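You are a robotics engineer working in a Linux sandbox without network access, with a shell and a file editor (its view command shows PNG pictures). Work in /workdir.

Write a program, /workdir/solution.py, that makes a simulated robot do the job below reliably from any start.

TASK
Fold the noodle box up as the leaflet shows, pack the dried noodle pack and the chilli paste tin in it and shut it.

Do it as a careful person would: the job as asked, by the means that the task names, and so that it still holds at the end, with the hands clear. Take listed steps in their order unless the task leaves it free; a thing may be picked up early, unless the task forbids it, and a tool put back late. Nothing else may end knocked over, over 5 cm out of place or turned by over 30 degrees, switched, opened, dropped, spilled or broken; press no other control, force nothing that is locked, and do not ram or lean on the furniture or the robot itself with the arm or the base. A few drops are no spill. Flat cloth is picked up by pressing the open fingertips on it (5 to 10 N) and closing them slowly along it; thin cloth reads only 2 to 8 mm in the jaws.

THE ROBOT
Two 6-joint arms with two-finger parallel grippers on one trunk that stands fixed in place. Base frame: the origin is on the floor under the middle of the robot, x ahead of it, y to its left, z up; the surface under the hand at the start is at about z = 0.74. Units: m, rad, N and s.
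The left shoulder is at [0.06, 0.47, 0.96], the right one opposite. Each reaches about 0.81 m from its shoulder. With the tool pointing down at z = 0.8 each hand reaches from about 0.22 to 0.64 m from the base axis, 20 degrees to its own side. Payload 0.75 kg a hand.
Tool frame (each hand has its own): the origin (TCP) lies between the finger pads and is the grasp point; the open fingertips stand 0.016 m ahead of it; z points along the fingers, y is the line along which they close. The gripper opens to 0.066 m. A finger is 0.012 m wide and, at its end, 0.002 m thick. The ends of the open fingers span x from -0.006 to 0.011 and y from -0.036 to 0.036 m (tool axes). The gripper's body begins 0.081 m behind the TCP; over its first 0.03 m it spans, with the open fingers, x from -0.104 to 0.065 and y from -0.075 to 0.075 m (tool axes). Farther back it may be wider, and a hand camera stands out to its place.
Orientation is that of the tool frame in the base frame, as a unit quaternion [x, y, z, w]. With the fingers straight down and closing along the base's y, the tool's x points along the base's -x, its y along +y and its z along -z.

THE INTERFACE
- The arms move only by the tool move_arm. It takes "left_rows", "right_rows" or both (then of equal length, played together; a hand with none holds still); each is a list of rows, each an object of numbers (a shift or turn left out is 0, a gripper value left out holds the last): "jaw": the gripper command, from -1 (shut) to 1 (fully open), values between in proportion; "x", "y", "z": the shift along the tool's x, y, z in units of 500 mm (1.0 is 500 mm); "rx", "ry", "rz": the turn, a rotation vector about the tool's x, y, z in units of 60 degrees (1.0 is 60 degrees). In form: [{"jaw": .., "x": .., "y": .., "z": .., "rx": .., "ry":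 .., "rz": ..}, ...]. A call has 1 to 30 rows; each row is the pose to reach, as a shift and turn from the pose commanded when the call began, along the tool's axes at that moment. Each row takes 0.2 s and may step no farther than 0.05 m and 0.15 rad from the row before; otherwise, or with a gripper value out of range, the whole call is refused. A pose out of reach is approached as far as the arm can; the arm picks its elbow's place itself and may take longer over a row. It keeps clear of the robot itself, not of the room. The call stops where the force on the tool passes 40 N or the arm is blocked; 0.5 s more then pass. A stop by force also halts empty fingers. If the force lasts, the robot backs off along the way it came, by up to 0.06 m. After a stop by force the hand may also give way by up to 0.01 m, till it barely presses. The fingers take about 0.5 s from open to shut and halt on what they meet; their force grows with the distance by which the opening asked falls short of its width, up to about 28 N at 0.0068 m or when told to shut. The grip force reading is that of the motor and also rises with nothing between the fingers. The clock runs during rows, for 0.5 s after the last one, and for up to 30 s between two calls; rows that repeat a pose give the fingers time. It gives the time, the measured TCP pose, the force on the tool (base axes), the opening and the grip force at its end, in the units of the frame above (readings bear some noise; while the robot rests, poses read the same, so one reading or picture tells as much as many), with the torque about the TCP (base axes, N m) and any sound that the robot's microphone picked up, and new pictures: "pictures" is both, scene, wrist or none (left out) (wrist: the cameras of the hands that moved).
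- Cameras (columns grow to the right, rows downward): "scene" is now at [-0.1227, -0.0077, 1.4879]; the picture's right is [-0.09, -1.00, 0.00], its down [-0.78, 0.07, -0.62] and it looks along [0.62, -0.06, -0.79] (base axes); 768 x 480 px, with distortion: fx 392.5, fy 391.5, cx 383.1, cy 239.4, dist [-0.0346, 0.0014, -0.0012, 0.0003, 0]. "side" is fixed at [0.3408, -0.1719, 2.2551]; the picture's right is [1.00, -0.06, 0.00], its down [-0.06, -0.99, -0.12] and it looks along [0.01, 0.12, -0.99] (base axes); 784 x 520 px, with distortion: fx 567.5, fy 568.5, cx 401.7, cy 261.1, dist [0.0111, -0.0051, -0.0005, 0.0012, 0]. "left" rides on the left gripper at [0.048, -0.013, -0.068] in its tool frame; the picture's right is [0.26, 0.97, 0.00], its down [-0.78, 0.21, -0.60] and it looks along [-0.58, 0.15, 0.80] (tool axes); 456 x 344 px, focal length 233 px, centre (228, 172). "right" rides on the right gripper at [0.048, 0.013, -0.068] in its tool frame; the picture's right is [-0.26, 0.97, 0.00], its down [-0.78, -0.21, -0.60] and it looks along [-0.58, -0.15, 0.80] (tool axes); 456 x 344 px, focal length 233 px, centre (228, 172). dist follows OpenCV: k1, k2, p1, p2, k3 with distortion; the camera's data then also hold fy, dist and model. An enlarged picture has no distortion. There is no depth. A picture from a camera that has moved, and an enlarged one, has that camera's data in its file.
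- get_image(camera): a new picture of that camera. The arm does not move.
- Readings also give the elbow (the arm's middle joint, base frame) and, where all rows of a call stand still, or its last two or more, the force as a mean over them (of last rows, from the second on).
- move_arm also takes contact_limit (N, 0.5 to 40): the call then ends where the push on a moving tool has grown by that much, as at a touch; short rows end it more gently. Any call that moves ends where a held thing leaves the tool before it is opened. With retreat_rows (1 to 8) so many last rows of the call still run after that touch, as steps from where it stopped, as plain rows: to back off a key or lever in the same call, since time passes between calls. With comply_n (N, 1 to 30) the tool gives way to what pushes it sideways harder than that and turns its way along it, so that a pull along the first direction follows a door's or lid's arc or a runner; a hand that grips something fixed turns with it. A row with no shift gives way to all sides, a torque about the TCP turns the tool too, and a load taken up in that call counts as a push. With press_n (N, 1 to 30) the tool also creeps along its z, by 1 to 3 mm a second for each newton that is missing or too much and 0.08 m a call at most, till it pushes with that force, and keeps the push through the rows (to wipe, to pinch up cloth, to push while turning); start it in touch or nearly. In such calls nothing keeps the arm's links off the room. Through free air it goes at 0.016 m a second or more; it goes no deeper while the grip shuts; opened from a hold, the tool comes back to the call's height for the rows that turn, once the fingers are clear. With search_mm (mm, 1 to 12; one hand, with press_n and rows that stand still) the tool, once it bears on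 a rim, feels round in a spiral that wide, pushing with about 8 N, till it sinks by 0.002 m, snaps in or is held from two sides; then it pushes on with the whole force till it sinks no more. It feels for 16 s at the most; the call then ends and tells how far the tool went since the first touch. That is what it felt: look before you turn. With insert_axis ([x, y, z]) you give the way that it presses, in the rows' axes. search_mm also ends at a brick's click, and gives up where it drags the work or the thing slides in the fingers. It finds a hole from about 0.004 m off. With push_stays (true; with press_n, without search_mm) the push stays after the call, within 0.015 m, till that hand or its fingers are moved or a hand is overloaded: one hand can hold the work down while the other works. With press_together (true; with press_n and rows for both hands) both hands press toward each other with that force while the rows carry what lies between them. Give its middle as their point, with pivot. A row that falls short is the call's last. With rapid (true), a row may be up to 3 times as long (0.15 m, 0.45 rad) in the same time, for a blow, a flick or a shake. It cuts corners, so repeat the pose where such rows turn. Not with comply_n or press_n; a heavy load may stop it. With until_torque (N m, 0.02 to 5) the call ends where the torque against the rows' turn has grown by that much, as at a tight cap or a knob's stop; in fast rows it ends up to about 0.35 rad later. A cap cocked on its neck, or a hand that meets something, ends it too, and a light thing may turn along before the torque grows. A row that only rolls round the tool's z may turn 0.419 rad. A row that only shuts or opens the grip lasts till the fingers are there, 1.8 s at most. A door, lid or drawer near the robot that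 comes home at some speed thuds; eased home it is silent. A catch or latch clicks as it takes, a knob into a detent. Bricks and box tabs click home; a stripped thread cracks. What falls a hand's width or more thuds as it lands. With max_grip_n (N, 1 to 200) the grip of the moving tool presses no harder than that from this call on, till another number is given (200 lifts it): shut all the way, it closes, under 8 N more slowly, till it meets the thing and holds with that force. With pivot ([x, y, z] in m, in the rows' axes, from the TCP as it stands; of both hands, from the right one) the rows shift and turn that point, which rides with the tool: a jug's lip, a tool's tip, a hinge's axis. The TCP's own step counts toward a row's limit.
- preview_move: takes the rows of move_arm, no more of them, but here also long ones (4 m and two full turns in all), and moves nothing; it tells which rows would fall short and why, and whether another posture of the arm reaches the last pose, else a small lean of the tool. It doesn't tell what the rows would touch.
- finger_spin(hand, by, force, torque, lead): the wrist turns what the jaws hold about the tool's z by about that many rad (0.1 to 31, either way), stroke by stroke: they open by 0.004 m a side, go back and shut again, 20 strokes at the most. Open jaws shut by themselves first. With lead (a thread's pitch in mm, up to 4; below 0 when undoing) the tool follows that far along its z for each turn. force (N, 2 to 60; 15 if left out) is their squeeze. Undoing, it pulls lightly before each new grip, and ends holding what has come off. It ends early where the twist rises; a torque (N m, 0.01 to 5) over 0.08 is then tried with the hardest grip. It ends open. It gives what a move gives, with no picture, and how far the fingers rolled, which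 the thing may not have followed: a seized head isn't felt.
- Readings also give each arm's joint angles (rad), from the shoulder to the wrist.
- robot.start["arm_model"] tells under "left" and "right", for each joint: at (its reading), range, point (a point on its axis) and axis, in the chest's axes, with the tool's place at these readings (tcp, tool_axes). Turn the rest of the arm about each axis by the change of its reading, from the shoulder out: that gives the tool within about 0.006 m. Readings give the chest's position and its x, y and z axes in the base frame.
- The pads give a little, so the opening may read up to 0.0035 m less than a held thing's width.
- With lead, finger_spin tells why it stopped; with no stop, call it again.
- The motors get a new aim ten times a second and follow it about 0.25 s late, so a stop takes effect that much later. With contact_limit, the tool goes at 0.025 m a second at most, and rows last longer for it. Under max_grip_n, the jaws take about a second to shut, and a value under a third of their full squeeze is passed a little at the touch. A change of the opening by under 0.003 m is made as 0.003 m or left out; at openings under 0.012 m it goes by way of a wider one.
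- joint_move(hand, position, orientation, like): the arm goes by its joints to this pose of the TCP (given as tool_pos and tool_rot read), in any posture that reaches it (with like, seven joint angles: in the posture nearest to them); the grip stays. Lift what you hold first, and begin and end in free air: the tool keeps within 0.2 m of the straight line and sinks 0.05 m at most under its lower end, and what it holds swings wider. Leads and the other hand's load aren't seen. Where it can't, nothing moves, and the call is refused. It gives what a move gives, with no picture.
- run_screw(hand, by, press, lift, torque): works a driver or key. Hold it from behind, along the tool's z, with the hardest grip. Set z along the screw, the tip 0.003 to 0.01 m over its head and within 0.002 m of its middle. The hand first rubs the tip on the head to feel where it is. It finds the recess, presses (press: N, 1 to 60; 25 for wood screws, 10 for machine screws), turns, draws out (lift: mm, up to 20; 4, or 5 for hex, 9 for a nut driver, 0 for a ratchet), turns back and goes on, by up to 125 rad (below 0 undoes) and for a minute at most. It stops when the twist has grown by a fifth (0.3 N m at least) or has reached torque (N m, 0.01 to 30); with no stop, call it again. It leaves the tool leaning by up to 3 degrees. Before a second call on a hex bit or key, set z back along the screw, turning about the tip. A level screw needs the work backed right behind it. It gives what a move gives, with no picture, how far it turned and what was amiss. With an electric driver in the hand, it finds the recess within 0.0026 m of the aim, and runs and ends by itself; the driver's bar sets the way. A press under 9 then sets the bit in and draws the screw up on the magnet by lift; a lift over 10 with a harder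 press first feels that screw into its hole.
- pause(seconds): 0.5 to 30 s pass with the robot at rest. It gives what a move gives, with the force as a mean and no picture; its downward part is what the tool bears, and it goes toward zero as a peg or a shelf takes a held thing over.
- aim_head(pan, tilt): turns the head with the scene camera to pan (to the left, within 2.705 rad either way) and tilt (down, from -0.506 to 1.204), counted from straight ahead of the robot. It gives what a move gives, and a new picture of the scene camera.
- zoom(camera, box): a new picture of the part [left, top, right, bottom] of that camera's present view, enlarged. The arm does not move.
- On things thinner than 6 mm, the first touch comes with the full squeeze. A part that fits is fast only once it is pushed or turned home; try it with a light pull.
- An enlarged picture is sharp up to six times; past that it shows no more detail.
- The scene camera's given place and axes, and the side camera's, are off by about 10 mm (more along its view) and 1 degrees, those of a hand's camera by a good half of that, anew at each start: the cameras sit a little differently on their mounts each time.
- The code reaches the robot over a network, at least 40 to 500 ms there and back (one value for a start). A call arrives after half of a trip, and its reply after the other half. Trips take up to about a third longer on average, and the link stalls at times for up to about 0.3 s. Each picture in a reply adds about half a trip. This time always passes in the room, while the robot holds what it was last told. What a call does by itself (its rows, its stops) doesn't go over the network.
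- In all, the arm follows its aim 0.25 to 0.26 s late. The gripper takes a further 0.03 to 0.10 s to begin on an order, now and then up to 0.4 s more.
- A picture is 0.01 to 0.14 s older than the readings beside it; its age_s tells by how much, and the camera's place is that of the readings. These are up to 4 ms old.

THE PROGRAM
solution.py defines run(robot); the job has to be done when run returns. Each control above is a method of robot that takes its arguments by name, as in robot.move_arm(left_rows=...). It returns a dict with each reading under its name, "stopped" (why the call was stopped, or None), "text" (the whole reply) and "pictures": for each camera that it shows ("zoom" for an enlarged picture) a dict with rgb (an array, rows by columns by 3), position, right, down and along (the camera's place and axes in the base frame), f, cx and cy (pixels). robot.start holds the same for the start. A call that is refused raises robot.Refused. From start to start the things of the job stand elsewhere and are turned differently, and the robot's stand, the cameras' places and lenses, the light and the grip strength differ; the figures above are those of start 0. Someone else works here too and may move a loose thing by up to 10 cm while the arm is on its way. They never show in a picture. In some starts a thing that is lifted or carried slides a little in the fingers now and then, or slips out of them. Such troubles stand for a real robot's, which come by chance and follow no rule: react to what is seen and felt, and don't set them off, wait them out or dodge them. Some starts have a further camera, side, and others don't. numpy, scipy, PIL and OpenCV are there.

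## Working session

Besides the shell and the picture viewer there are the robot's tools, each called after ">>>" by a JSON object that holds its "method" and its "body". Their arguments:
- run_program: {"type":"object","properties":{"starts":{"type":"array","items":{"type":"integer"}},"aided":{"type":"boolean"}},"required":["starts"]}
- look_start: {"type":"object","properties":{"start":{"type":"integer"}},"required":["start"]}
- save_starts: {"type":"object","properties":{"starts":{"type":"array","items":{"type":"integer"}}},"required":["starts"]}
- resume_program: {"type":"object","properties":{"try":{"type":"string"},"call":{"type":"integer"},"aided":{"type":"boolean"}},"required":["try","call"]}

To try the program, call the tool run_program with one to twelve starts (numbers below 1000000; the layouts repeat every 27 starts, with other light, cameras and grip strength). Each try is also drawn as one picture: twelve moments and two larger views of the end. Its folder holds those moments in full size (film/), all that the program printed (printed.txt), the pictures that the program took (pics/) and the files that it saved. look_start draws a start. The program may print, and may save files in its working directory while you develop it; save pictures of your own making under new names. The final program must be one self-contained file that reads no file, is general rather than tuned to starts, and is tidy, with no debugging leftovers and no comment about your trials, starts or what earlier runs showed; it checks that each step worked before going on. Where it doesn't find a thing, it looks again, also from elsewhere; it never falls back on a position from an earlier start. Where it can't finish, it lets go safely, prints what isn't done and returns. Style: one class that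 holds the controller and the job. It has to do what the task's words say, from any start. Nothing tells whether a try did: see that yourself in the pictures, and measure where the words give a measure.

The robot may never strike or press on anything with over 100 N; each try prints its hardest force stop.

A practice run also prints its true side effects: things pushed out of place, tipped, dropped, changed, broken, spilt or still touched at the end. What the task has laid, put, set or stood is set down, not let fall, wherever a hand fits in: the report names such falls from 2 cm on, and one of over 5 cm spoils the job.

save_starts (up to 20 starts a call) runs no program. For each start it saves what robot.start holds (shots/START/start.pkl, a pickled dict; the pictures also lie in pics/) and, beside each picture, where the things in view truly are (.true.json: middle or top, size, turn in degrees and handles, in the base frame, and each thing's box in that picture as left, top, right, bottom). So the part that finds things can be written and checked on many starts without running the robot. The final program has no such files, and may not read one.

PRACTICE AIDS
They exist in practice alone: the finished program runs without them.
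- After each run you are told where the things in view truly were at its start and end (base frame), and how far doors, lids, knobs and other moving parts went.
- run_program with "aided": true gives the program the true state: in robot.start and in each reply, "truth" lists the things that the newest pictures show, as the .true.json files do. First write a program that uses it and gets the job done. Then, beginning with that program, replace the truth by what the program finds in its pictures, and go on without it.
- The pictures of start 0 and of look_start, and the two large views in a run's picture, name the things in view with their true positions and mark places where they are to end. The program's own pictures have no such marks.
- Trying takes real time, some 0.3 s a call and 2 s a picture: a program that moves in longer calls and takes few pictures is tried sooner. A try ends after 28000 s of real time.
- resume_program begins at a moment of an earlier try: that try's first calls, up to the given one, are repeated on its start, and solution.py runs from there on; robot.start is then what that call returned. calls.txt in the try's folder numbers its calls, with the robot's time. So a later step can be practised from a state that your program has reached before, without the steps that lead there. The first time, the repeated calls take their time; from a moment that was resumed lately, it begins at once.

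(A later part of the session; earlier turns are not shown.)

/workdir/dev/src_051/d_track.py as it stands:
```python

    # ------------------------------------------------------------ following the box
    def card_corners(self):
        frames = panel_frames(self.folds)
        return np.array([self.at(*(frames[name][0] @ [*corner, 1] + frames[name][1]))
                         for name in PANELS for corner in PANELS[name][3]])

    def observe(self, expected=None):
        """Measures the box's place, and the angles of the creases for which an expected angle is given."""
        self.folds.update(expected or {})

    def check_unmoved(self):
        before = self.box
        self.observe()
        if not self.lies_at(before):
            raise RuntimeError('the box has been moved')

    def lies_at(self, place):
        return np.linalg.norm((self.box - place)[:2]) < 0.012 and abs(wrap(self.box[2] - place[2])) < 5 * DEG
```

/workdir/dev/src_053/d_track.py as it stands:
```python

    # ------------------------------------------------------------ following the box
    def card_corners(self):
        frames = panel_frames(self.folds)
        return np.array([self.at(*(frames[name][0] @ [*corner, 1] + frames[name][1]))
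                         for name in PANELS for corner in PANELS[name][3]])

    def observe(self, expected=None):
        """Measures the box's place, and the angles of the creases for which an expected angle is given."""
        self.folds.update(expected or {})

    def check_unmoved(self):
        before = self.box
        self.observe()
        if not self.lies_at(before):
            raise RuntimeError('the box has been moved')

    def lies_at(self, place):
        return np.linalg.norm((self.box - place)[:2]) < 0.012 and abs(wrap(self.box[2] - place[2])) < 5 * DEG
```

```bash
cd /workdir; cat src/d_track.py src/z_dev.py
```

```text
    # ------------------------------------------------------------ following the box
    def panel_poses(self, box=None):
        return {name: (self.frame(box) @ turn, self.at(*shift, box)) for name, (turn, shift) in panel_frames(self.folds).items()}

    def card_corners(self):
        return np.vstack([corners_of(name, *pose) for name, pose in self.panel_poses().items()])

    def search_box(self, turned):
        """Looks for the box as it is folded now, anywhere and turned by up to so many degrees; returns the match."""
        eye, shapes = self.scene.origin, {}
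        for yaw in self.box[2] + np.arange(-turned, turned, 4) * DEG:
            rays = [corners_of(name, *pose) - eye for name, pose in self.panel_poses([*self.box[:2], yaw]).items()]
            shapes[wrap(yaw)] = [(eye + ray * (TABLE_Z - eye[2]) / ray[:, 2:])[:, :2] - self.box[:2] for ray in rays]
        self.box, match = search_card(self.scene, shapes)
        return match

    def fit_rims(self, view, names, reach):
        """Fits the box's place and the named creases to rims within reach pixels; returns the share of rims met."""
        def nudge(step):
            self.box = self.box + step[:3] * [MM, MM, 0.01]
            self.folds.update({name: self.folds[name] + turn for name, turn in zip(names, step[3:])})
            return project(view, edge_points(self.panel_poses()))

        units = np.eye(3 + len(names))
        for radius in np.maximum(reach * np.array([1, 0.6, 0.3, 0]), 4):
            edges = card_edges(view, self.panel_poses())
            found, good = find_rims(view, edges.pixels, edges.normal, radius)
            good &= edges.rim
            if good.sum() < 25:
                return 0.0
            slopes = np.array([((nudge(step) - nudge(-step)) * edges.normal).sum(1) for step in units]).T[good]
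            misses = ((found - edges.pixels) * edges.normal).sum(1)[good]
            best = least_squares(lambda step: np.r_[slopes @ step - misses, 0.3 * step], 0 * units[0], loss='cauchy',
                                 f_scale=radius / 4).x
            nudge(best)
        return np.sum(np.abs(slopes @ best - misses) < 1 + edges.scale) / edges.rim.sum()

    def fit_fold(self, view, name, expected):
        """Turns a crease of the model to the angle at which the card's edges show best."""
        def score(angle):
            self.folds[name] = angle
            return edge_evidence(view, card_edges(view, self.panel_poses())).sum() - min(abs(angle - expected) / 20, 2)

        best = max([self.folds[name], *np.arange(-3, 110 if 'ear' in name else 97, 1.5)], key=score)
        self.folds[name] = max(best + np.arange(-1, 1.1, 0.5), key=score)

    def measure(self, view, expected):
        """Fits the model to a view; returns the share of its rims that are there."""
        self.folds.update(expected)
        self.fit_rims(view, expected, 28)
        for name, angle in expected.items():
            self.fit_fold(view, name, angle)
        return self.fit_rims(view, expected, 7)

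    def observe(self, expected=None):
        """Measures the box's place, and the angles of the creases for which an expected angle is given."""
        before = self.box, dict(self.folds)
        if not expected:
            expected = {name: self.folds[name] for name in ('back', 'lid') if 5 < self.folds['back'] < 80}
        for _ in range(3):
            self.folds.update(expected)
            self.quality = self.measure(self.look_at(self.card_corners(), 0.04), expected)
            if self.quality > 0.6:
                return
            self.box, self.folds = before[0], {**before[1], **expected}
            self.look_round()
            self.search_box(48)
        self.box, self.folds = before
        raise RuntimeError('the box does not look as it should')

    def check_unmoved(self):
        before = self.box
        self.observe()
        if not self.lies_at(before):
            raise RuntimeError('the box has been moved')

    def lies_at(self, place):
        return np.linalg.norm((self.box - place)[:2]) < 0.012 and abs(wrap(self.box[2] - place[2])) < 5 * DEG


# ================================================================ development only
import pickle, sys, copy, base64, time
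np.set_printoptions(precision=4,suppress=True,linewidth=170)
NAMES={'side-':'left side','side+':'right side','front ear-':'left front ear','front ear+':'right front ear','back ear-':'left back ear','back ear+':'right back ear','front':'front wall','top':'wall top','inner':'inner wall','back':'back wall','lid':'lid','tongue':'lid tongue'}
SHORT={'side-':'S-','side+':'S+','front ear-':'F-','front ear+':'F+','back ear-':'B-','back ear+':'B+','front':'FW','top':'WT','inner':'IW','back':'BW','lid':'LID','tongue':'TG'}
class Dev(NoodleBoxJob):
    use_truth=True; first=0; last=99; once=False
    def __init__(s,robot):
        s.truth={}; s.n=0; s.T=np.zeros(3); s.records=[]; s.zooms=0; s.old={}; s.logf=open('log.txt','a')
        for t in robot.start.get('truth') or []: s.truth[t['name']]=t
        super().__init__(robot)
    def log(s,*a,loud=False):
        print(*a,file=s.logf,flush=True)
        if loud: print(*a)
    def call(s,control,**a):
        r=super().call(control,**a); s.n+=1; s.zooms+=control=='zoom'
        for t in r.get('truth') or []: s.truth[t['name']]=t
        for l in r.get('text','').split('\n'):
            if l and control in('move_arm','joint_move','pause') and not l.startswith(('clock','left_','right_','chest','head pan','stops so','left joints allow','right joints allow')) and 'times; it has' not in l: s.log('   TXT',s.n,l[:200])
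        return r
    def true_box(s):
        t=s.truth; b=t['noodle box']; c=np.array(b['centre'][:2]); yaw=b['yaw']*DEG
        if 'noodle box left side' in t and 'noodle box right side' in t:
            d=np.array(t['noodle box right side']['pivot'])-t['noodle box left side']['pivot']; y2=np.arctan2(d[1],d[0])
            if abs(wrap(y2-yaw))<0.8*DEG: yaw+=np.clip(wrap(y2-yaw),-.5*DEG,.5*DEG)
        return np.array([*c,yaw])
    def mapped(s,t): return np.array([*(rot_z(s.T[2])[:2,:2]@t[:2]+s.T[:2]),t[2]+s.T[2]])
    def now(s,n):
        if s.mirror<0: n=n.translate(str.maketrans('+-','-+'))
        return s.truth.get('noodle box '+NAMES[n],{}).get('now',0)
    def angles(s):
        o=[]
        for k,v in SHORT.items():
            a=s.now(k)
            if abs(a-s.old.get(k,0))>1.2: o.append(f"{v}={a:.{int(abs(a)<5)}f}"); s.old[k]=a
        return ' '.join(o)
    def calibrate(s):
        super().calibrate()
        s.log('cal sizes',s.sizes.round(1),'mirror',s.mirror); [s.log((s.arm_error[h]*1000).round(0)) for h in HANDS]
        if s.truth:
            t=s.true_box(); a=wrap(s.box[2]-t[2]); s.T=np.array([*(s.box[:2]-rot_z(a)[:2,:2]@t[:2]),a]); s.log('cal',len(s.sizes),s.sizes.max().round(1),'vs truth',((s.box-t)[:2]*1000).round(1),round(a/DEG,2),loud=True)
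    def move(s,ways,**o):
        try: super().move(ways,**o)
        finally:
            f=sys._getframe(1); t=f"[{s.n}] {f.f_code.co_name}:{f.f_lineno}"
            for h in ways:
                p=s.local(s.pose(h)[0]); e=p-s.local(s.aim[h][0])
                t+=f" {h[0]} {p[0]:.0f} {p[1]:.0f} {p[2]:.1f} e {e[0]:.0f} {e[1]:.0f} {e[2]:.0f} g{s.opening(h):.0f}"
            if s.truth and s.found_at:
                b=s.mapped(s.true_box()); d=s.local(np.array([*b[:2],TABLE_Z])); tl=s.truth['noodle box']['tilt']
                t+=f" |box {d[0]:.0f} {d[1]:.0f} {wrap(b[2]-s.box[2])/DEG:.1f}"+(f" tilt {tl}" if tl else '')+' '+s.angles()
            s.log(t,'F',*[f"{np.linalg.norm(s.reading[h+'_contact_force']):.0f}" for h in HANDS])
    def look_at(s,points,margin):
        s.last_view=super().look_at(points,margin); return s.last_view
    def observe(s,expected=None):
        before=s.box.copy(); prior=dict(s.folds); f=sys._getframe(1); t0=time.process_time()
        if s.use_truth:
            s.folds.update(expected or {}); s.look_at(s.card_corners(),0.04)
        else: super().observe(expected)
        t=f"[{s.n}] OBS {f.f_code.co_name}:{f.f_lineno} {time.process_time()-t0:.1f}s"
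        if s.truth:
            b=s.mapped(s.true_box()); A={k:s.now(k) for k in NAMES}; v=copy.copy(s.last_view); v.image=v.warmth=v.light=v.hidden=None
            s.records.append(dict(zoom=s.zooms,n=s.n,view=v.__dict__,before=before,prior=prior,expected=expected,box=b,folds=A,mirror=s.mirror,white=s.white,tag=f.f_code.co_name,tilt=s.truth['noodle box']['tilt']))
            pickle.dump(s.records,open('records.pkl','wb'))
            if s.use_truth:
                s.box=b; s.folds.update({k:A[k] for k in expected or {}})
            d=s.local(np.array([*b[:2],TABLE_Z])); t+=f" err {d[0]:.1f} {d[1]:.1f} {wrap(b[2]-s.box[2])/DEG:.1f} "+' '.join(f"{SHORT[k]}={s.folds[k]:.0f}({A[k]:.0f})" for k in expected or {})
        else: t+=' '+' '.join(f"{SHORT[k]}={s.folds[k]:.0f}" for k in expected or {})
        s.log(t,f"moved {np.linalg.norm((s.box-before)[:2])*1000:.0f}",getattr(s,'quality',''))
    def item_error(s,item,p):
        if p is None or item.name not in s.truth: return p
        t=s.truth[item.name]; q=s.mapped(np.array([*t['centre'][:2],t['yaw']*DEG]))
        return f"at {p.round(3)} err {((p-q)[:2]*1000).round(1)} {wrap(2*(p[2]-q[2]))/2/DEG*(item is PACK):.1f} z {t['centre'][2]} tilt {t['tilt']}"
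    def find_item(s,item):
        p=super().find_item(item); s.log(f'[{s.n}] find',item.name,s.item_error(item,p)); return p
    def spot_close(s,hand,item,place):
        p=super().spot_close(hand,item,place); s.log(f'[{s.n}] close',item.name,s.item_error(item,p)); return p
    def is_packed(s,item):
        p=super().is_packed(item); t=s.truth.get(item.name)
        s.log(f'[{s.n}] packed',item.name,p,t and (s.local(np.array([*s.mapped(np.array([*t['centre'][:2],0]))[:2],t['centre'][2]])).round(0),t['yaw'],t['tilt'])); return p
    def stages(s):
        def wrapped(i,name,f):
            def g():
                s.log(f'[{s.n}] STAGE {i} {name}'); s.save(i); f()
                if s.truth and i in(3,5,6,7,9): print(f'[{s.n}]',i,' '.join(f"{SHORT[k]}={s.now(k):.0f}" for k in {3:['side+','side-'],5:['side+','side-','front ear+','front ear-','back ear+','back ear-'],6:['front','top','inner'],7:['back','lid','tongue'],9:list(SHORT)}[i]))
            return g
        return [(n,wrapped(i,n,f)) for i,(n,f) in enumerate(super().stages()) if s.first<=i<=s.last]
    def recover(s):
        super().recover()
        if s.once: raise KeyboardInterrupt
    def save(s,name):
        if s.scene is None: return
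        d={k:v for k,v in s.__dict__.items() if k not in ('robot','reading','logf','records','last_view','zooms','first','last','use_truth','once')}
        v=copy.copy(s.scene); v.image=np.zeros(v.image.shape[:2]+(0,)); v.warmth=v.light=v.hidden=None; d['scene']=v
        pickle.dump(d,open(f'state_{name}_{s.n}.pkl','wb'))
    def load(s,blob):
        d=pickle.loads(base64.b64decode(blob)); d['old']={}; s.__dict__.update(d)
def run(robot):
    s=Dev(robot)
    if BLOB: s.load(BLOB)
    s.__dict__.update(OPTIONS)
    with suppress(KeyboardInterrupt): s.run()
```

```bash
cd /workdir; sed -n 1,330p src/e_job.py
```

```text
    # ------------------------------------------------------------ placing and holding the box
    def work_place(self, aside):
        """A place of the box, square to the robot and aside mm toward the front hand."""
        ahead = np.clip(self.found_at - 0.045, 0.415, 0.425) - 0.005 * (aside < SIDES_ASIDE)
        return np.array([ahead, aside * MM * self.mirror, np.pi * (self.mirror > 0)])

    def bring_to(self, aside):
        """Slides the box to where both arms reach what is to be done next."""
        goal = self.work_place(aside)
        for _ in range(3):
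            if self.lies_at(goal):
                return
            (self.slide_tray if self.folds['inner'] > 75 else self.drag_blank)(goal)
            self.rest(*HANDS)
            self.observe()
        if not self.lies_at(goal):
            raise RuntimeError('the box does not slide into place')

    def track_to(self, goal, point):
        """The box's places on a way to the goal, in steps of 8 mm for this point of it."""
        change = np.array([*(goal - self.box)[:2], wrap(goal[2] - self.box[2])])
        count = int((np.linalg.norm(change[:2]) + abs(change[2]) * np.linalg.norm(point) * MM) / 0.008) + 2
        return [self.box + change * s for s in np.linspace(0, 1, count + 1)]

    def drag_blank(self, goal):
        """Presses a fingertip of each hand on the flat panels and slides the blank to the goal."""
        spots, axes = {}, {}
        for hand, y in ((self.front_hand, -115 if self.folds['front'] < 15 else -10), (self.back_hand, 165)):
            span = 60 if abs(y) > 50 else 20
            spots[hand] = min(((x, y) for x in range(-span, span + 1, 20)), key=lambda p: abs(self.at(*p)[0] - 0.38))
            out = max(((self.at(*spots[hand], 0, box) - shoulder(hand))[:2] for box in (self.box, goal)),
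                      key=np.linalg.norm)
            heading = np.arctan2(out[1], out[0]) / DEG
            axes[hand] = attitude(heading, np.arcsin(np.clip((np.linalg.norm(out) - 0.51) / 0.216, 0, 0.75)) / DEG, heading)
        self.move({h: [dict(at=self.at(*spots[h], 90), axes=axes[h], gap=0)] for h in HANDS})
        self.check_unmoved()
        self.move({h: [dict(at=self.at(*spots[h], 10)), dict(at=self.at(*spots[h], 2), push=[0, 0, -5], rows=3)]
                   for h in HANDS})
        self.check_unmoved()
        held = {h: self.local(self.pose(h)[0]) for h in HANDS}
        ways, extra = {}, {h: np.zeros(3) for h in HANDS}
        for hand in HANDS:
            track = np.array([self.at(*held[hand], box) for box in self.track_to(goal, (60, 165))])
            ways[hand] = [dict(at=b, push=1.3 * unit(b - a + 1e-9) + [0, 0, -5]) for a, b in zip(track, track[1:])]
        self.move(ways)
        for _ in range(4):
            miss = {h: (self.at(*held[h], goal) - self.pose(h)[0]) * [1, 1, 0] for h in HANDS}
            if max(np.linalg.norm(m) for m in miss.values()) < 0.005:
                break
            for hand in HANDS:
                extra[hand] += 0.8 * miss[hand]
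            self.move({h: [dict(at=self.at(*held[h], goal) + extra[h], rows=3)] for h in HANDS})
        self.box = goal
        self.let_up(*HANDS)

    def wall_grip(self, tilt=0.0, force=0.0, gap=0.0, z=8, **more):
        """A waypoint for the front hand on the rolled wall, the tray tipped by tilt about its front edge."""
        lift = rot_x(tilt * DEG) @ [0, 5, z]
        return self.finger(lift + [0, -62, 0], self.tool(180, -10, 1 + tilt), gap, push=(0, 0, -force), **more)

    def take_wall(self):
        self.move({self.front_hand: [self.wall_grip(gap=40, z=110)]})
        self.check_unmoved()
        self.move({self.front_hand: [self.wall_grip(gap=40, z=30, rows=5), self.wall_grip(gap=26, z=22, rows=2)]})

    def leave_wall(self):
        self.move({self.front_hand: [self.wall_grip(gap=26, z=22, rows=4), self.wall_grip(gap=40, z=120)]})

    def slide_tray(self, goal):
        """Pinches the rolled wall and slides the tray to the goal."""
        hand = self.front_hand
        self.take_wall()
        way = [self.wall_grip(z=22, rows=4)]
        for self.box in self.track_to(goal, (60, 60)):
            way.append(self.wall_grip(z=22))
        self.move({hand: way + [dict(rows=3)]})
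        self.leave_wall()

    def hold_down(self, hand, x, y, gap=OPEN, force=13, lean=42):
        """Pins the blank to the table with both fingertips of a hand."""
        axes = self.tool(270, 0, -lean) if hand == self.back_hand else self.tool(90, 0, lean)
        self.move({hand: [self.finger((x, y, 100), axes, gap)]})
        self.check_unmoved()
        self.move({hand: [self.finger((x, y, 10), axes, gap), self.finger((x, y, 2), axes, gap, push=(0, 0, -4), rows=3)]})
        self.move({hand: [self.finger(self.finger_place(hand), axes, gap, push=(0, 0, -force), rows=3, ease=0)]})
        self.check_unmoved()

    # ------------------------------------------------------------ sides and ears
    def prise(self, edge, out, axes, length, top):
        """Raises a flat flap's edge by the friction of a front-hand finger; returns its next waypoints' maker.

        The soft waist joint alone brings the finger to the edge and pushes, which keeps it level.
        The finger is turned so that its lowest corner leads, which meets the edge square.
        A first nip leaves the edge a little off the table, so that the pad gets below it at the second."""
        hand, edge, out = self.front_hand, np.array([*edge, 0.0]), np.array([*out, 0.0])
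        arm = (self.at(*edge) - shoulder(hand)) * [1, 1, 0]
        across = unit(np.cross(UP, arm)) @ self.frame()
        inward, outside = -np.sign(across @ out), 6 / abs(across @ out)
        before = edge - inward * outside * across
        axes = max((axes @ rot_z(turn * DEG) for turn in (-18, 18)), key=lambda a: abs(a[2, 1]))

        def finger(point, **more):
            return self.finger(point, axes, toward=out[:2], **more)

        def swung(height, lead=1.0, **more):
            turn = rot_z(inward * (outside + lead * LIFT_LEAD) * MM / np.linalg.norm(arm))
            arc = self.frame() @ (height * UP + (np.sqrt(length ** 2 - height ** 2) - length) * out) * MM
            return dict(at=shoulder(hand) + turn @ (start[0] - shoulder(hand)) + arc, axes=turn @ start[1], **more)

        self.move({hand: [finger(before + 100 * UP)]})
        for onward in ([(3, -0.4, 8)], [(h, 1.0, 2) for h in np.linspace(11, top, 8)]):
            self.move({hand: [finger(before + 10 * UP), finger(before + 4 * UP, rows=2),
                              finger(before, push=(0, 0, -3), rows=4)]})
            self.slacken(hand)
            start = self.aim[hand]
            self.move({hand: [dict(rows=3, ease=0), swung(0, rows=10, ease=0), dict(rows=2, ease=0)]})
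            self.move({hand: [swung(1, rows=10, ease=0.05), swung(8, rows=8)]})
            self.move({hand: [swung(height, lead, rows=rows) for height, lead, rows in onward]})
        held_back = -inward * (self.pose(hand)[0] - self.aim[hand][0]) @ self.frame() @ across / MM
        return held_back > 0.25 * LIFT_LEAD, [swung(0.7 * top, 0.3, rows=4), finger(edge + 0.5 * top * UP + 12 * out, rows=4),
                                              finger(edge + 100 * UP + 12 * out)]

    def side_attitude(self, side):
        for lean in range(12, 46):
            axes = self.tool(90, -9 * side, lean)
            if inverse(self.front_hand, self.at(135 * side, -25), axes)[1] < 0.568:
                break
        return axes

    def side_finger(self, side, angle, reach=45.0, **more):
        """A waypoint for the front hand's outer finger, at an angle and a reach from the crease of a side."""
        point = (side * (91 + reach * np.cos(angle * DEG)), -30, 1 + reach * np.sin(angle * DEG) + max(angle - 90, 0) / 30)
        return self.finger(point, self.side_attitude(side), toward=(side, 0), **more)

    def lift_near_side(self):
        """Prises up the edge of the side that faces the robot, so far that it stays off the table."""
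        self.hold_down(self.back_hand, -18, -22, 20, 14)
        clear = self.finger((100, -170, 130), self.side_attitude(1))
        for _ in range(5):
            self.move({self.front_hand: [clear]})
            self.move({self.front_hand: self.prise((153, -30), (1, 0), self.side_attitude(1), 62, 32)[1] + [clear]})
            self.rest(self.front_hand)
            self.observe({'side+': 13})
            if self.folds['side+'] > 7:
                break
        self.let_up(self.back_hand)

    def lift_far_side(self):
        """Pins the far side and swings the blank up by the near one, so that the far crease takes a set."""
        hand = self.back_hand

        def pinch(angle, gap=0.0, z=20, **more):
            point = (182 * np.cos(angle * DEG) - 91, 10, 182 * np.sin(angle * DEG) + z)
            return self.finger(point, self.tool(270, 0, -30), gap, **more)

        self.hold_down(self.front_hand, -126, -20, 10, 11)
        self.move({hand: [pinch(0, 40, 110), pinch(0, 40, rows=5), dict(rows=2), pinch(0, rows=4)]})
        self.move({hand: [pinch(a, rows=2) for a in np.linspace(4, 38, 8)]})
        self.call('pause', seconds=4)
        self.let_up(self.front_hand)
        self.move({hand: [pinch(a, rows=2) for a in np.linspace(32, 0, 7)] + [pinch(0, 30, rows=4), pinch(0, 30, 110)]})
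        self.rest(*HANDS)
        self.observe({'side-': 20, 'side+': 87})

    def fold_side(self, side, furthest):
        """Gets a finger under a lifted side, carries it round its crease to an angle, waits and follows it back."""
        hand, angle, aim = self.front_hand, self.folds[panel('side', side)], furthest - 8
        first = 5 if angle < 45 else angle - 20
        entry = self.side_finger(side, 4, 76) if angle < 45 else self.side_finger(side, first)
        up = [self.side_finger(side, a, np.interp(a, (5, 60), (50, 45)), rows=2) for a in np.arange(first, 61, 11)]
        over = [self.side_finger(side, a, rows=2) for a in np.linspace(72, aim, 6)]
        self.move({hand: [dict(entry, at=entry['at'] + 0.09 * UP), entry, dict(rows=2)]})
        self.move({hand: up + over + [dict(rows=2)]})
        for _ in range(4):
            x, _, z = self.finger_place(hand, toward=(side, 0))
            short = furthest - np.arctan2(z - 1, side * x - 91) / DEG
            if short < 2.5:
                break
            aim += min(0.8 * short, 12)
            self.move({hand: [self.side_finger(side, aim, rows=3), dict(rows=2)]})
        self.call('pause', seconds=10)
        self.move({hand: over[::-1] + [self.side_finger(side, 70, 100)]})

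    def raise_side(self, side):
        """Lifts a side off the table and folds it well past square, so that it springs back to stand upright."""
        name = panel('side', side)
        for _ in range(3):
            self.bring_to(SIDES_ASIDE)
            if self.folds[name] > 7:
                break
            self.lift_near_side() if side > 0 else self.lift_far_side()
        if self.folds[name] <= 7:
            raise RuntimeError('a side stays flat on the table')
        self.hold_down(self.back_hand, 0, 92)
        for side in (side, 1):
            name, furthest = panel('side', side), 145
            for _ in range(3):
                if self.folds[name] > 83:
                    break
                self.fold_side(side, furthest)
                self.rest(self.front_hand)
                self.observe({name: 87})
                furthest = min(furthest + np.clip(1.5 * (88 - self.folds[name]), 0, 12) * (self.folds[name] > 60), 165)
            if self.folds[name] < 78:
                raise RuntimeError('a side does not stand up')
        self.let_up(self.back_hand)
        self.rest(self.back_hand)

    def fold_ear(self, hand, side, end, furthest):
        """Pinches an ear from above and turns it round its crease, past square, so that it stays folded in."""
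        radius, first = 29 if end < 0 else 22, self.folds[panel('front ear' if end < 0 else 'back ear', side)]

        def pinch(angle, gap=0, z=44, aside=0.0, **more):
            tip = self.at(side * (91 + aside - radius * np.sin(angle * DEG)),
                          end * (58.8 + radius * np.cos(angle * DEG)), z)
            axes = self.within_reach(hand, tip, self.tool(180 + end * side * (angle - 90)))
            return dict(at=tip, axes=axes, gap=gap, **more)

        aside, wide = 44 / np.tan(self.folds[panel('side', side)] * DEG), 44 if first < 30 else 26
        self.move({hand: [pinch(first, wide, 105, aside + 2), pinch(first, wide, aside=aside + 2, rows=4),
                          pinch(first, aside=aside, rows=4)]})
        self.move({hand: [pinch(first, rows=2)] + [pinch(a) for a in np.linspace(first, furthest, 14)[1:]]})
        self.call('pause', seconds=6)
        self.move({hand: [pinch(a) for a in np.linspace(furthest, 85, 7)[1:]] +
                   [pinch(85, 24, rows=4), pinch(85, 24, 105, rows=4)]})

    def fold_ears(self, end):
        """Folds in the two ears at the front (end -1) or at the back (+1) while the other hand holds the blank."""
        hand, holder = (self.front_hand, self.back_hand)[::-end]
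        self.bring_to(SIDES_ASIDE if end < 0 else 0)
        self.hold_down(holder, 0, -92 * end)
        for side in (1, -1):
            name = panel('front ear' if end < 0 else 'back ear', side)
            for furthest in (149, 156, 160):
                if self.folds[name] > 76:
                    break
                self.fold_ear(hand, side, end, furthest)
                self.rest(hand)
                self.observe({name: 86})
            if self.folds[name] < 68:
                raise RuntimeError('an ear does not stay folded in')
        self.let_up(holder)
        self.rest(holder)

    # ------------------------------------------------------------ the front wall
    def raise_front(self, x=-5):
        """Prises the inner wall, breaks the wall top's crease so that it will roll over, and pulls the front wall up."""
        hand = self.front_hand

        def chain(wall, top, inner, along):
            angles = np.cumsum([wall, top, inner]) * DEG
            return np.array([x, -61.2 - np.cos(angles) @ [62, 8, along], 1 + np.sin(angles) @ [62, 8, along]])

        def bend(wall, top, inner, below, lean, force, gap=OPEN):
            return self.finger(chain(wall, top, inner, 60.5 - below), self.tool(180, -10, lean), gap, (0, -1),
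                               push=(0, force, -force / 5), rows=4)

        def pinch(wall, slope, lean, force=0.0, gap=0, **more):
            return self.finger(chain(wall, slope - wall, 0, 28) + 2 * UP, self.tool(180, -10, lean), gap,
                               push=(0, 0, -force), **more)

        lifted, way_out = self.prise((x - 5, -191.7), (0, -1), self.tool(180, -10, 9), 100, 20)
        if not lifted:
            return self.move({hand: way_out})
        for way in ((7, 9, 9, 1, 2, 2.5), (8, 12, 12, 2, -4, 2.6), (7, 17, 16, 3, -8, 2.8), (6, 30, 16, 4, -10, 2.2),
                    (5, 45, 16, 7, -10, 1.6, 55), (3, 60, 15, 11, -10, 1.5, 40), (2, 75, 14, 15, -10, 1.5, 24)):
            self.move({hand: [bend(*way)]})
        self.move({hand: [bend(0, 65, 10, 30, -10, 1, 24), pinch(0, 84, -4, 1, rows=4), dict(rows=2)]})
        self.call('pause', seconds=6)
        self.move({hand: [pinch(a, np.interp(a, (0, 50), (86, 112)), np.interp(a, (0, 50), (-4, -18)), rows=2)
                          for a in np.linspace(10, 80, 8)]})
        self.call('pause', seconds=8)
        self.move({hand: [pinch(65, 104, -12, rows=3), pinch(48, 95, -4, rows=3), pinch(48, 95, -4, gap=30, rows=4),
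                          self.finger((x, -105, 135), self.tool(180, -10, 0), 30)]})

    def roll_front(self):
        """Sweeps the inner wall over with one finger while the other stands the front wall up; squeezes till it clicks."""
        hand = self.front_hand

        def jaws(outer, inner, **more):
            span = np.subtract(inner, outer)
            return self.finger((0, *outer), self.tool(180, -10, np.arctan2(span[1], span[0]) / DEG),
                               np.linalg.norm(span), (0, -1), **more)

        def rolled(top, inner, lean, force):
            angles = np.array([top, top + inner]) * DEG
            point = np.array([np.sin(angles) @ [8, 50] - 59.2, 63 + np.cos(angles) @ [8, 50]])
            return jaws((-61, point[1] - (point[0] + 61) * np.tan(lean * DEG)), point, push=(0, 0, -force), rows=4)

        def closed(gap, z, force=0.0):
            return self.finger((0, -62, z), self.tool(180, -10, 0), gap, (0, -1), push=(0, 1.5, -force), rows=4)

        self.clicks = 0
        self.move({hand: [jaws((-186, 110), (-136, 141)), jaws((-188, 45), (-138, 76)), dict(rows=2)]})
        for y in (-110, -75, -61):
            self.move({hand: [jaws((y, 45), (y + 50, 76), rows=5)]})
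        self.move({hand: [rolled(*way) for way in ((78, 14, 24, 1), (92, 18, 18, 1.5), (101, 30, 12, 2), (102, 45, 5, 2),
                                                  (101, 57, 0, 1.5))]})
        self.call('pause', seconds=6)
        self.move({hand: [closed(23, 17, 2), closed(18, 17, 2)]})
        for gap in (9.5, 8.5, 10.5, 9):
            for way in ([closed(14, 19), closed(gap, 19)], [closed(gap, 5, 8), dict(rows=3)], [closed(0, 6, 2)]):
                if self.clicks < 2:
                    self.move({hand: way})
        self.move({hand: [self.wall_grip(gap=26, z=12, rows=4), dict(rows=2), self.wall_grip(gap=30, z=130)]})

    def fold_front(self):
        """Stands the front wall up and rolls it over the ears until its tabs sit in the floor."""
        self.bring_to(0)
        self.hold_down(self.back_hand, 0, 45, 30, 13, 45)
        for _ in range(6):
            if self.folds['front'] < 20:
                self.raise_front()
                expected = {'front': 43, 'top': 38, 'inner': 5}
            else:
                self.roll_front()
                expected = {'front': 89, 'top': 87, 'inner': 94} if self.clicks >= 2 else {'front': 51, 'top': 57, 'inner': 60}
            self.rest(self.front_hand)
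            self.observe(expected)
            if self.folds['front'] > 80 and self.clicks >= 2:
                break
        if self.folds['front'] <= 80:
            raise RuntimeError('the front wall does not lock')
        self.folds.update(LOCKED)
        self.let_up(self.back_hand)
        self.rest(self.back_hand)

    # ------------------------------------------------------------ the lid
    def tongue_grip(self, wall, slope, gap=0.0, back=0.0, **more):
```

```bash
cd /workdir; sed -n 331,650p src/e_job.py; cat tools/ttest.py; cat tools/caltest.py | head -50; ls shots runs | tail -60
```

```text
        """A waypoint for the back hand's outer finger behind the tongue."""
        angles = np.array([wall, slope]) * DEG
        point = (0, 61.2 + np.cos(angles) @ [181, 9] + back, 3 + np.sin(angles) @ [181, 9])
        return self.finger(point, self.tool(180, 0, slope - 90), gap, (0, 1), **more)

    def get_under(self, outside, under):
        """Tips the tray by its front wall, so that the back hand can slip a finger under the lid's end."""
        front, hand = self.front_hand, self.back_hand
        self.move({hand: [dict(outside, at=outside['at'] + 0.08 * UP), outside]})
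        self.move({front: [self.wall_grip(6.5, rows=8), dict(rows=2)]})
        self.move({hand: [dict(under, rows=6), dict(rows=2)]})
        self.move({front: [self.wall_grip(rows=6), self.wall_grip(force=8, rows=3)]})

    def fold_tongue(self):
        """Pinches the tongue, turns it past square and presses it further over with the back of the finger."""
        hand = self.back_hand
        self.get_under(self.tongue_grip(0, 45, 56, 40), self.tongue_grip(0, 45, 56))
        self.move({hand: [self.tongue_grip(0, 45, rows=6), dict(rows=2)]})
        self.move({hand: [self.tongue_grip(0, a, rows=2) for a in np.linspace(54, 120, 9)]})
        self.call('pause', seconds=7)
        self.move({hand: [self.tongue_grip(0, a, rows=2) for a in (105, 90, 75)] +
                   [self.tongue_grip(0, 75, 20, 8, rows=3), dict(rows=2), self.tongue_grip(30, 75, 20, 35)]})

    def raise_back(self, x=52):
        """Gets a finger under the lid beside the tongue, stands the back wall up and lets it spring back open."""
        hand = self.back_hand

        def under(angle, radius, **more):
            point = (x, 61.2 + radius * np.cos(angle * DEG), 6 + (radius - 5) * np.sin(angle * DEG))
            return self.finger(point, self.tool(180, 0, np.interp(angle, (10, 70), (-45, -25))), 60, (0, 1), **more)

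        self.get_under(under(0, 215), under(0, 168))
        self.move({hand: [under(a, 166, rows=2) for a in np.linspace(5, 95, 9)]})
        self.call('pause', seconds=6)
        self.move({hand: [under(a, 166, rows=2) for a in (80, 65, 50, 42)] + [under(46, 230)]})

    def raise_lid(self):
        """Bends the tongue and raises the back wall with the lid, while the front hand holds the tray."""
        self.bring_to(0)
        self.take_wall()
        self.move({self.front_hand: [self.wall_grip(gap=26, rows=2), self.wall_grip(rows=4)]})
        for step, expected, least in ((self.fold_tongue, {'tongue': 67}, 50), (self.raise_back, {'back': 43}, 25)):
            name, = expected
            for _ in range(3):
                if self.folds[name] > least:
                    break
                step()
                self.rest(self.back_hand)
                self.observe(expected)
            if self.folds[name] <= least:
                raise RuntimeError(f'the crease of the {name} takes no set')
        self.move({self.front_hand: [self.wall_grip(rows=3), self.wall_grip(gap=26, rows=3)]})
        self.leave_wall()
        self.rest(self.front_hand)

    def on_lid(self, wall, lid, radius, **more):
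        """A waypoint for the back hand's fingertips on the outside of the lid."""
        angles = np.array([wall, wall + lid, wall + lid - 90]) * DEG
        point = (0, 61.2 + np.cos(angles) @ [64.2, radius, 2.5], 1 + np.sin(angles) @ [64.2, radius, 2.5])
        return self.finger(point, self.tool(180, 0, -50), 10, (0, 1), **more)

    def guide(self, y, z, force=0.0, **more):
        """A waypoint at which one finger backs the front wall and the other stands over the slot's outer rim."""
        axes, gap = self.frame() @ rot_z(8.5 * DEG) @ self.frame().T @ self.tool(270, 24, 16), 30
        corner = axes @ [5.5, np.sign(axes[2, 1]) * gap / 2, 0] * MM
        return dict(at=self.at(0, y, z) - corner, axes=axes, gap=gap, push=self.frame() @ [0, force, 0], **more)

    def shut(self):
        """One hand brings the lid down, the other steers the tongue into its slot and then presses the lid home."""
        self.bring_to(PACKING_ASIDE)
        front, back, wall, lid = self.front_hand, self.back_hand, self.folds['back'], self.folds['lid']

        def press(y, z, force=0.0, **more):
            return self.finger((12, y, z), self.tool(180, 0, 75), 0, push=(0, 0, -force), **more)

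        self.move({front: [self.guide(-100, 130)], back: [self.on_lid(wall - 13, lid, 185)]})
        self.check_unmoved()
        self.move({front: [self.guide(-80, 58), self.guide(-63, 58, rows=4)], back: [self.on_lid(wall - 13, lid, np.interp(wall + lid, (75, 100), (105, 65)))]})
        self.move({back: [self.on_lid(min(a - lid, 90), max(a - 90, lid), np.interp(a, (45, 75, 100, 160), (100, 88, 60, 82)),
                                      push=(0, 0, np.interp(a, (110, 160), (0, -2))), rows=3)
                          for a in np.linspace(wall + lid, 160, 11)]})
        self.observe({'back': 90, 'lid': 69})
        self.move({front: [self.guide(-80, 58, rows=2), self.guide(-80, 73, rows=2), self.guide(-70, 73, rows=2),
                           self.guide(-58, 68, 0.8, rows=5), dict(rows=2)], back: [dict(rows=4)]})
        self.move({back: [self.on_lid(90, a, 83, push=(0, 0, -3), rows=3) for a in (75, 79, 83, 87)]})
        self.move({front: [self.guide(-90, 68, rows=4), self.guide(-130, 110), press(-130, 110)]})
        self.folds.update(tongue=84)
        self.observe({'lid': 86})
        if self.folds['lid'] > 82:
            self.move({front: [press(-38, 95), press(-38, 78, rows=3), press(-38, 70, 8, rows=5), dict(rows=3)]})
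        away = self.pose(back)[0] - 0.04 * self.pose(back)[1][:, 2]
        self.move({back: [dict(at=away, rows=4), self.on_lid(45, 0, 230)]})
        self.move({front: [press(-130, 110)] if self.folds['lid'] <= 82 else
                   [press(-38, 74, rows=3), press(-42, 90, rows=3), press(-130, 110)]})
        self.rest(*HANDS)
        self.call('pause', seconds=8)
        self.observe({'back': 90, 'lid': 89})
        if self.folds['lid'] < 86:
            raise RuntimeError('the lid does not stay shut')

    # ------------------------------------------------------------ the goods
    def find_item(self, item):
        """Looks for an item on the table and in the box, then with the head turned; returns its (x, y, turn)."""
        z = TABLE_Z + (item.size[2] - item.patch[2] / 2) * MM
        for pan in (None, 0.6, -0.6):
            view = self.look_round() if pan is None else self.head_view(
                self.call('aim_head', pan=pan, tilt=0.85)['pictures']['scene'])
            found = spot_item(view, item, z, (0.15, 0.7, -0.7, 0.7), self.white)
            if found:
                break
        if pan is not None:
            self.scene = self.head_view(self.call('aim_head', pan=0.0, tilt=0.95)['pictures']['scene'])
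        if not found:
            raise RuntimeError(f'the {item.name} is nowhere to be seen')
        return found[0] * [1, 1, item is PACK]

    def spot_close(self, hand, item, place):
        """Where the hand's camera sees the item near this place, or None."""
        area = (place[0] - 0.13, place[0] + 0.13, place[1] - 0.13, place[1] + 0.13)
        found = spot_item(self.hand_view(hand), item, TABLE_Z + (item.size[2] - 1) * MM, area, self.white)
        return found and found[0] * [1, 1, item is PACK]

    def hand_for(self, place):
        return 'left' if place[1] > self.box[1] else 'right'

    def choose_grip(self, hand, item, place, goals, rim=0.0):
        """The least awkward grip that serves at the item's place and at one of the goals (x, y, turn) behind a rim.

        Returns the hand's attitudes there and the goal, or None."""
        def best(places, grip, lowest):
            options = []
            for x, y, turn in places:
                tip, axes = np.array([x, y, TABLE_Z + GRIP_HEIGHT * MM]), rot_z(turn) @ grip
                cost = max(self.strain(hand, tip + lift * UP, axes) for lift in (0, 0.1))
                clear = (HAND_BODY @ axes[2]).min() / MM + GRIP_HEIGHT > lowest
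                options.append((cost if clear else np.inf, axes, (x, y, turn)))
            return min(options, key=lambda option: option[0])

        grips = []
        for lean in range(0, 41, 4):
            for spin in (0, 180):
                take = best([place + [0, 0, turn * DEG] for turn in item.turns], attitude(0, lean, spin), 10)
                put = best(goals, attitude(0, lean, spin), rim + 6)
                grips.append((take[0] + put[0] + 0.03 * lean, take[1], put[1], put[2]))
        cost, *grip = min(grips, key=lambda option: option[0])
        return grip if np.isfinite(cost) else None

    def pick_up(self, hand, item, place, goals, rim):
        """Homes in on the item with the hand's camera and grips it; returns the attitude and place to set it down."""
        for looks in range(5):
            grip = self.choose_grip(hand, item, place, goals, rim)
            if not grip:
                raise RuntimeError(f'the {item.name} is out of reach')
            tip, axes = np.array([*place[:2], TABLE_Z + GRIP_HEIGHT * MM]), grip[0]
            high = tip + 0.19 * UP
            self.move({hand: [dict(at=high, axes=self.within_reach(hand, high, axes))] * (looks == 0) +
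                       [dict(at=tip - 0.075 * axes[:, 2], axes=axes, gap=OPEN), dict(rows=3)]})
            aimed, place = place, self.spot_close(hand, item, place)
            if place is None:
                raise RuntimeError(f'the {item.name} has been moved')
            turn = wrap(2 * (place[2] - aimed[2])) / 2
            if np.linalg.norm((place - aimed)[:2]) < 0.008 and abs(turn) < 8 * DEG:
                break
        tip, axes = np.array([*place[:2], tip[2]]), rot_z(turn) @ axes
        extra = np.zeros(3)
        for height in (0.03, 0.024):
            self.move({hand: [dict(at=tip + extra - height * axes[:, 2], axes=axes, rows=3), dict(rows=2)]})
            extra += 0.7 * (tip - height * axes[:, 2] - self.pose(hand)[0])
        seen = self.spot_close(hand, item, place)
        if seen is None or np.linalg.norm((seen - place)[:2]) > 0.012:
            raise RuntimeError(f'the {item.name} has been moved')
        self.move({hand: [dict(at=tip + extra, rows=4), dict(rows=2)]})
        self.move({hand: [dict(gap=0, rows=6)]}, max_grip_n=15)
        if abs(self.opening(hand) - item.size[1]) > 5:
            raise RuntimeError(f'the fingers missed the {item.name}')
        return grip[1:]

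    def carry(self, item, place, goals, rim=0.0):
        """Carries an item to one of the goals, low over the table or over the rim of the box, and sets it down."""
        hand = self.hand_for(place)
        axes, goal = self.pick_up(hand, item, place, goals, rim)
        down = np.array([*goal[:2], TABLE_Z + (GRIP_HEIGHT + 2 * (rim > 0)) * MM])
        entry = down + self.frame() @ [0, *item.entry] * MM if rim else down + 0.018 * UP
        over, height = np.array([*entry[:2], down[2] + (rim + 30) * MM]), rim + 38
        across = []
        if rim and hand == self.back_hand:
            height = (self.card_corners()[:, 2].max() - TABLE_Z) / MM + 40
            across = [dict(at=self.at(0, 170, height), axes=axes), dict(at=self.at(0, 50, 150))]
        try:
            self.move({hand: [dict(self.rise(hand, 25), rows=3), self.rise(hand, height)] + across +
                       [dict(at=over, axes=axes), dict(rows=2)]}, carrying=True)
            if abs(self.opening(hand) - item.size[1]) > 5:
                raise RuntimeError(f'the {item.name} has slipped')
            extra = (over - self.pose(hand)[0]) * [0.7, 0.7, 0]
            self.move({hand: [dict(at=entry + extra, rows=6), dict(at=[*(down + extra)[:2], entry[2]], rows=4),
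                              dict(at=down + extra, push=[0, 0, -2], rows=6), dict(rows=2)]}, carrying=True)
        except RuntimeError:
            if self.opening(hand) > item.size[1] - 5:
                self.set_down(hand)
            raise
        self.move({hand: [dict(gap=item.size[1] + 6, rows=3), dict(at=down + 0.025 * UP, push=[0, 0, 0], rows=3),
                          dict(at=over)] + across[::-1]}, max_grip_n=200)
        self.rest(hand)

    def set_down(self, hand):
        """Lowers what a hand still holds until it meets whatever is below it."""
        tip = self.pose(hand)[0]
        with suppress(RuntimeError):
            self.move({hand: [dict(at=[tip[0], tip[1], TABLE_Z + GRIP_HEIGHT * MM])]}, carrying=True, contact_limit=12)

    def in_the_way(self, item, place):
        """Whether an item at this place would meet the sliding blank, or the hand that works on the lid's end."""
        hull = cv2.convexHull(np.array(OUTLINE, np.float32))
        boxes = self.track_to(self.work_place(SIDES_ASIDE), (0, 100))[::3]
        boxes += [self.work_place(aside) for aside in range(-70, SIDES_ASIDE + 30, 20)]
        along = (item.size[0] - item.size[1]) / 2 * MM * rot_z(place[2])[:, 0]
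        points = [np.array([*place[:2], TABLE_Z]) + s * along for s in (-1, 0, 1)]
        return any(cv2.pointPolygonTest(hull, tuple(((point - self.at(0, 0, 0, box)) @ self.frame(box) / MM)[:2]), True)
                   > -0.7 * item.size[1] - 12 for box in boxes for point in points)

    def places_in_box(self, item):
        return [(*self.at(*item.place)[:2], self.box[2] + heading * DEG) for heading in item.headings]

    def put_aside(self, item, place):
        """Moves an item to free table beside the box; one too near the robot's stand is only drawn out from there."""
        spots = [(x, y * np.sign(place[1] - self.box[1]), 0) for y in (0.44, 0.48, 0.52) for x in (0.42, 0.46)]
        x, y, _ = next((spot for spot in spots if not self.in_the_way(item, spot)), spots[-1])
        hand, goals = self.hand_for(place), [(x, y, turn * DEG) for turn in item.turns]
        if place[0] > 0.3 or self.choose_grip(hand, item, place, goals):
            return self.carry(item, place, goals)
        top = np.array([*place[:2], TABLE_Z + item.size[2] * MM])
        self.move({hand: [dict(at=top + [0.04, 0, 0.1], axes=attitude(180, 30, 0), gap=12), dict(at=top + 0.01 * UP),
                          dict(at=top, push=[0, 0, -5], rows=4), dict(at=top + [0.12, 0, 0], push=[2, 0, -5], rows=14)]})
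        self.let_up(hand)
        self.rest(hand)

    def clear_work_place(self):
        """Moves the goods aside where they lie on the blank or in the way of the work."""
        self.observe()
        for item in (PACK, TIN):
            place = self.find_item(item)
            if self.in_the_way(item, place):
                self.put_aside(item, place)
                if self.in_the_way(item, self.find_item(item)):
                    raise RuntimeError(f'the {item.name} is still in the way')
        self.observe()

    def is_packed(self, item):
        """Whether the head's camera sees the item lying flat on the box's floor."""
        middle = self.at(0, 0, 2 + item.size[2] - item.patch[2] / 2)
        area = (middle[0] - 0.13, middle[0] + 0.13, middle[1] - 0.13, middle[1] + 0.13)
        found = spot_item(self.look_at(middle, 0.13), item, middle[2], area, self.white)
        if not found:
            return False
        x, y, _ = self.local(np.array([*found[0][:2], TABLE_Z]))
        turn = (found[0][2] - self.box[2]) * (item is PACK)
        half = np.abs(rot_z(turn)[:2, :2]) @ item.size[:2] / 2
        return abs(x) + half[0] < 89 + 8 and -52 - 8 < y - half[1] and y + half[1] < 60 + 4

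    def pack(self):
        """Lays the noodles along the back of the box and the tin in front of them."""
        self.bring_to(PACKING_ASIDE)
        for item in (PACK, TIN):
            if self.is_packed(item):
                continue
            place = self.find_item(item)
            for _ in range(2):
                if not self.choose_grip(self.hand_for(place), item, place, self.places_in_box(item), RIM):
                    self.put_aside(item, place)
                    place = self.find_item(item)
            self.check_unmoved()
            self.carry(item, place, self.places_in_box(item), RIM)
            self.observe()
            if not self.is_packed(item):
                raise RuntimeError(f'the {item.name} does not lie in the box')

    # ------------------------------------------------------------ the job
    def stages(self):
        return [('finding the blank', self.calibrate),
                ('clearing the work place', self.clear_work_place),
                ('standing the near side up', lambda: self.raise_side(1)),
                ('standing the far side up', lambda: self.raise_side(-1)),
                ('folding in the front ears', lambda: self.fold_ears(-1)),
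                ('folding in the back ears', lambda: self.fold_ears(1)),
                ('rolling the front wall over', self.fold_front),
                ('raising the back wall and the lid', self.raise_lid),
                ('packing the noodles and the tin', self.pack),
                ('shutting the lid', self.shut)]

    def recover(self):
        """Takes the hands away after a step has gone wrong, and looks how things stand."""
        for _ in range(3):
            try:
                self.withdraw()
                if self.found_at:
                    self.observe(dict(self.folds))
                return
            except RuntimeError as trouble:
                print('While drawing back:', trouble)

    def run(self):
        stages = self.stages()
        for index, (name, stage) in enumerate(stages):
            for _ in range(4):
                try:
                    stage()
                    break
                except RuntimeError as trouble:
                    print(f'While {name}: {trouble}')
                    self.recover()
            else:
                print('Not done:', ', '.join(name for name, _ in stages[index:]))
                return
        print('The box is folded, packed and shut.')


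def run(robot):
    NoodleBoxJob(robot).run()
"""ttest.py run... : replays observe() on recorded zooms."""
import sys,time; sys.path.insert(0,'/workdir/tools')
from recs import *
from multiprocessing import Pool
SH={'side-':'S-','side+':'S+','front ear-':'F-','front ear+':'F+','back ear-':'B-','back ear+':'B+','front':'FW','top':'WT','inner':'IW','back':'BW','lid':'LID','tongue':'TG'}
def one(r):
    J=job_of(r); v=view_of(r); t=time.time(); rng=np.random.default_rng(r['n']); J.box=J.box+rng.uniform(-1,1,3)*[.008,.008,.03]
    e=r['expected'] or {n:J.folds[n] for n in ['back','lid'] if 5<J.folds['back']<80}
    if J.folds['front']>80: J.folds.update(LOCKED)
    if e.get('front')==43: e=dict(front=43,top=38,inner=5)
    if e.get('front')==89 and r['folds']['front']<70: e=dict(front=51,top=57,inner=60)
    q=J.measure(v,e); d=J.local(np.array([*r['box'][:2],TABLE_Z]))
    return dict(run=r['run'],i=r['i'],tag=r['tag'],q=q,d=np.array([d[0],d[1],wrap(r['box'][2]-J.box[2])/DEG]),A={n:(J.folds[n],r['folds'][n]) for n in e},t=time.time()-t,box=J.box,folds=J.folds,tilt=r['tilt'])
if __name__=='__main__':
    R=[]
    for run in sys.argv[1:]:
        X=records(run); last=None; k=0
        for i,r in enumerate(X):
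            r['i']=i; key=(r['tag'],str(r['expected']),round(sum(r['prior'].values())/30)); k=k+1 if key==last else 0; last=key
            if not r['tilt']>2 and k<2 and not(r['expected'] and len(r['expected'])>5) and i<110: R.append(r)
    O=Pool(2).map(one,R); pickle.dump(O,open('tmp/tt.pkl','wb'))
    D=np.array([o['d'] for o in O]); print(len(O),'median |err|',np.median(abs(D),0).round(2),'95%',np.percentile(abs(D),95,0).round(2),'q 5%',np.percentile([o['q'] for o in O],[1,5,50]).round(2),'time',max(o['t'] for o in O))
    E={}
    for o in O:
        for n,(a,b) in o['A'].items(): E.setdefault(SH[n]+('hi' if b>60 else 'lo'),[]).append(a-b)
    print(' '.join(f"{k}:{len(v)}:{np.median(v):.1f}/{np.abs(v).max():.0f}" for k,v in sorted(E.items())))
    bad=[o for o in O if o['q']<0.65 or abs(o['d'][:2]).max()>2.5 or abs(o['d'][2])>1.3 or any(abs(a-b)>4 for n,(a,b) in o['A'].items() if n not in('top','inner'))]
    print('bad',len(bad))
    for o in bad[:25]: print(o['run'],o['i'],o['tag'],'q%.2f'%o['q'],o['d'].round(1),' '.join(f"{SH[n]}={a:.0f}({b:.0f})" for n,(a,b) in o['A'].items()),o['tilt'] or '')
import sys,glob,json,pickle,time; sys.path.insert(0,'/workdir/tmp')
from job import *
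from PIL import Image
np.set_printoptions(precision=1,suppress=True,linewidth=200)
def pic(f):
    d=json.load(open(f[:-4]+'.json')); d['rgb']=np.array(Image.open(f).convert('RGB')); return d
d0=pickle.load(open('/workdir/runs/051_start0/cal.pkl','rb'))
TOLD={h:[x['view']['told'] for x in d0['data'] if x['kind']=='view' and x['view']['hand']==h] for h in HANDS}
TOLD={h:(np.mean([t[0] for t in T],0),Rotation.from_matrix([t[1] for t in T]).mean().as_matrix()) for h,T in TOLD.items()}
def view_of(J,f):
    kind=f[:-4].split('_')[-1]
    if kind not in HANDS: return J.head_view(pic(f))
    v=make_view(pic(f)); v.hand=kind; v.told=TOLD[kind]; axes=v.axes@v.told[1].T; v.joints=inverse(kind,v.origin-axes@v.told[0],axes)[0]; return v
def new():
    J=NoodleBoxJob.__new__(NoodleBoxJob); J.arm_error={h:np.zeros(18) for h in HANDS}; J.head_error=np.zeros(6); J.mirror=1; return J
if __name__=='__main__':
  for n in sys.argv[1:]:
    J=new(); fs=sorted(glob.glob(f'/workdir/runs/051_start{n}/pics/*.png'))[4:]
    sc=J.head_view(pic(fs[0])); J.box,_=search_blank(sc); J.white=table_colour(sc)
    V=[view_of(J,f) for f in fs[1:15]]; t0=time.time()
    T={t['name']:t for f in glob.glob(f'/workdir/shots/{n}/pics/*.true.json') for t in json.load(open(f))['things']}['noodle box']
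    for rough in (True,False):
        ok=J.fit_calibration(V,rough); print(n,len(ok),J.sizes,(J.box[:2]-T['centre'][:2])*1000,f"{wrap(J.box[2]-T['yaw']*DEG)/DEG:.1f} {time.time()-t0:.1f}s")
    try: d=pickle.load(open(f'/workdir/runs/051_start{n}/cal.pkl','rb'))
    except OSError: continue
    z=[]
    for x in d['data']:
        if x['kind']=='touch':
            tip,axes=true_pose(x['hand'],x['joints'],J.arm_error[x['hand']]); z.append((tip+J.finger_offset(axes,0,(0,0)))[2]*1000-742)
    print('   touch',np.array(z))
050_start0
050_start6
051_start0
051_start1
051_start17
051_start2
051_start21
051_start22
051_start25
051_start9
052_start27
052_start28
052_start36
052_start43
052_start44
052_start48
052_start49
052_start52
053_start27
053_start28
053_start36
053_start43
053_start44
053_start48
053_start49
053_start52
054_start48
055_start48
056_start48
057_start36
058_start44

shots:
0
1
10
11
12
13
14
15
16
17
18
19
2
20
21
22
23
24
25
26
3
4
5
6
7
8
9
```

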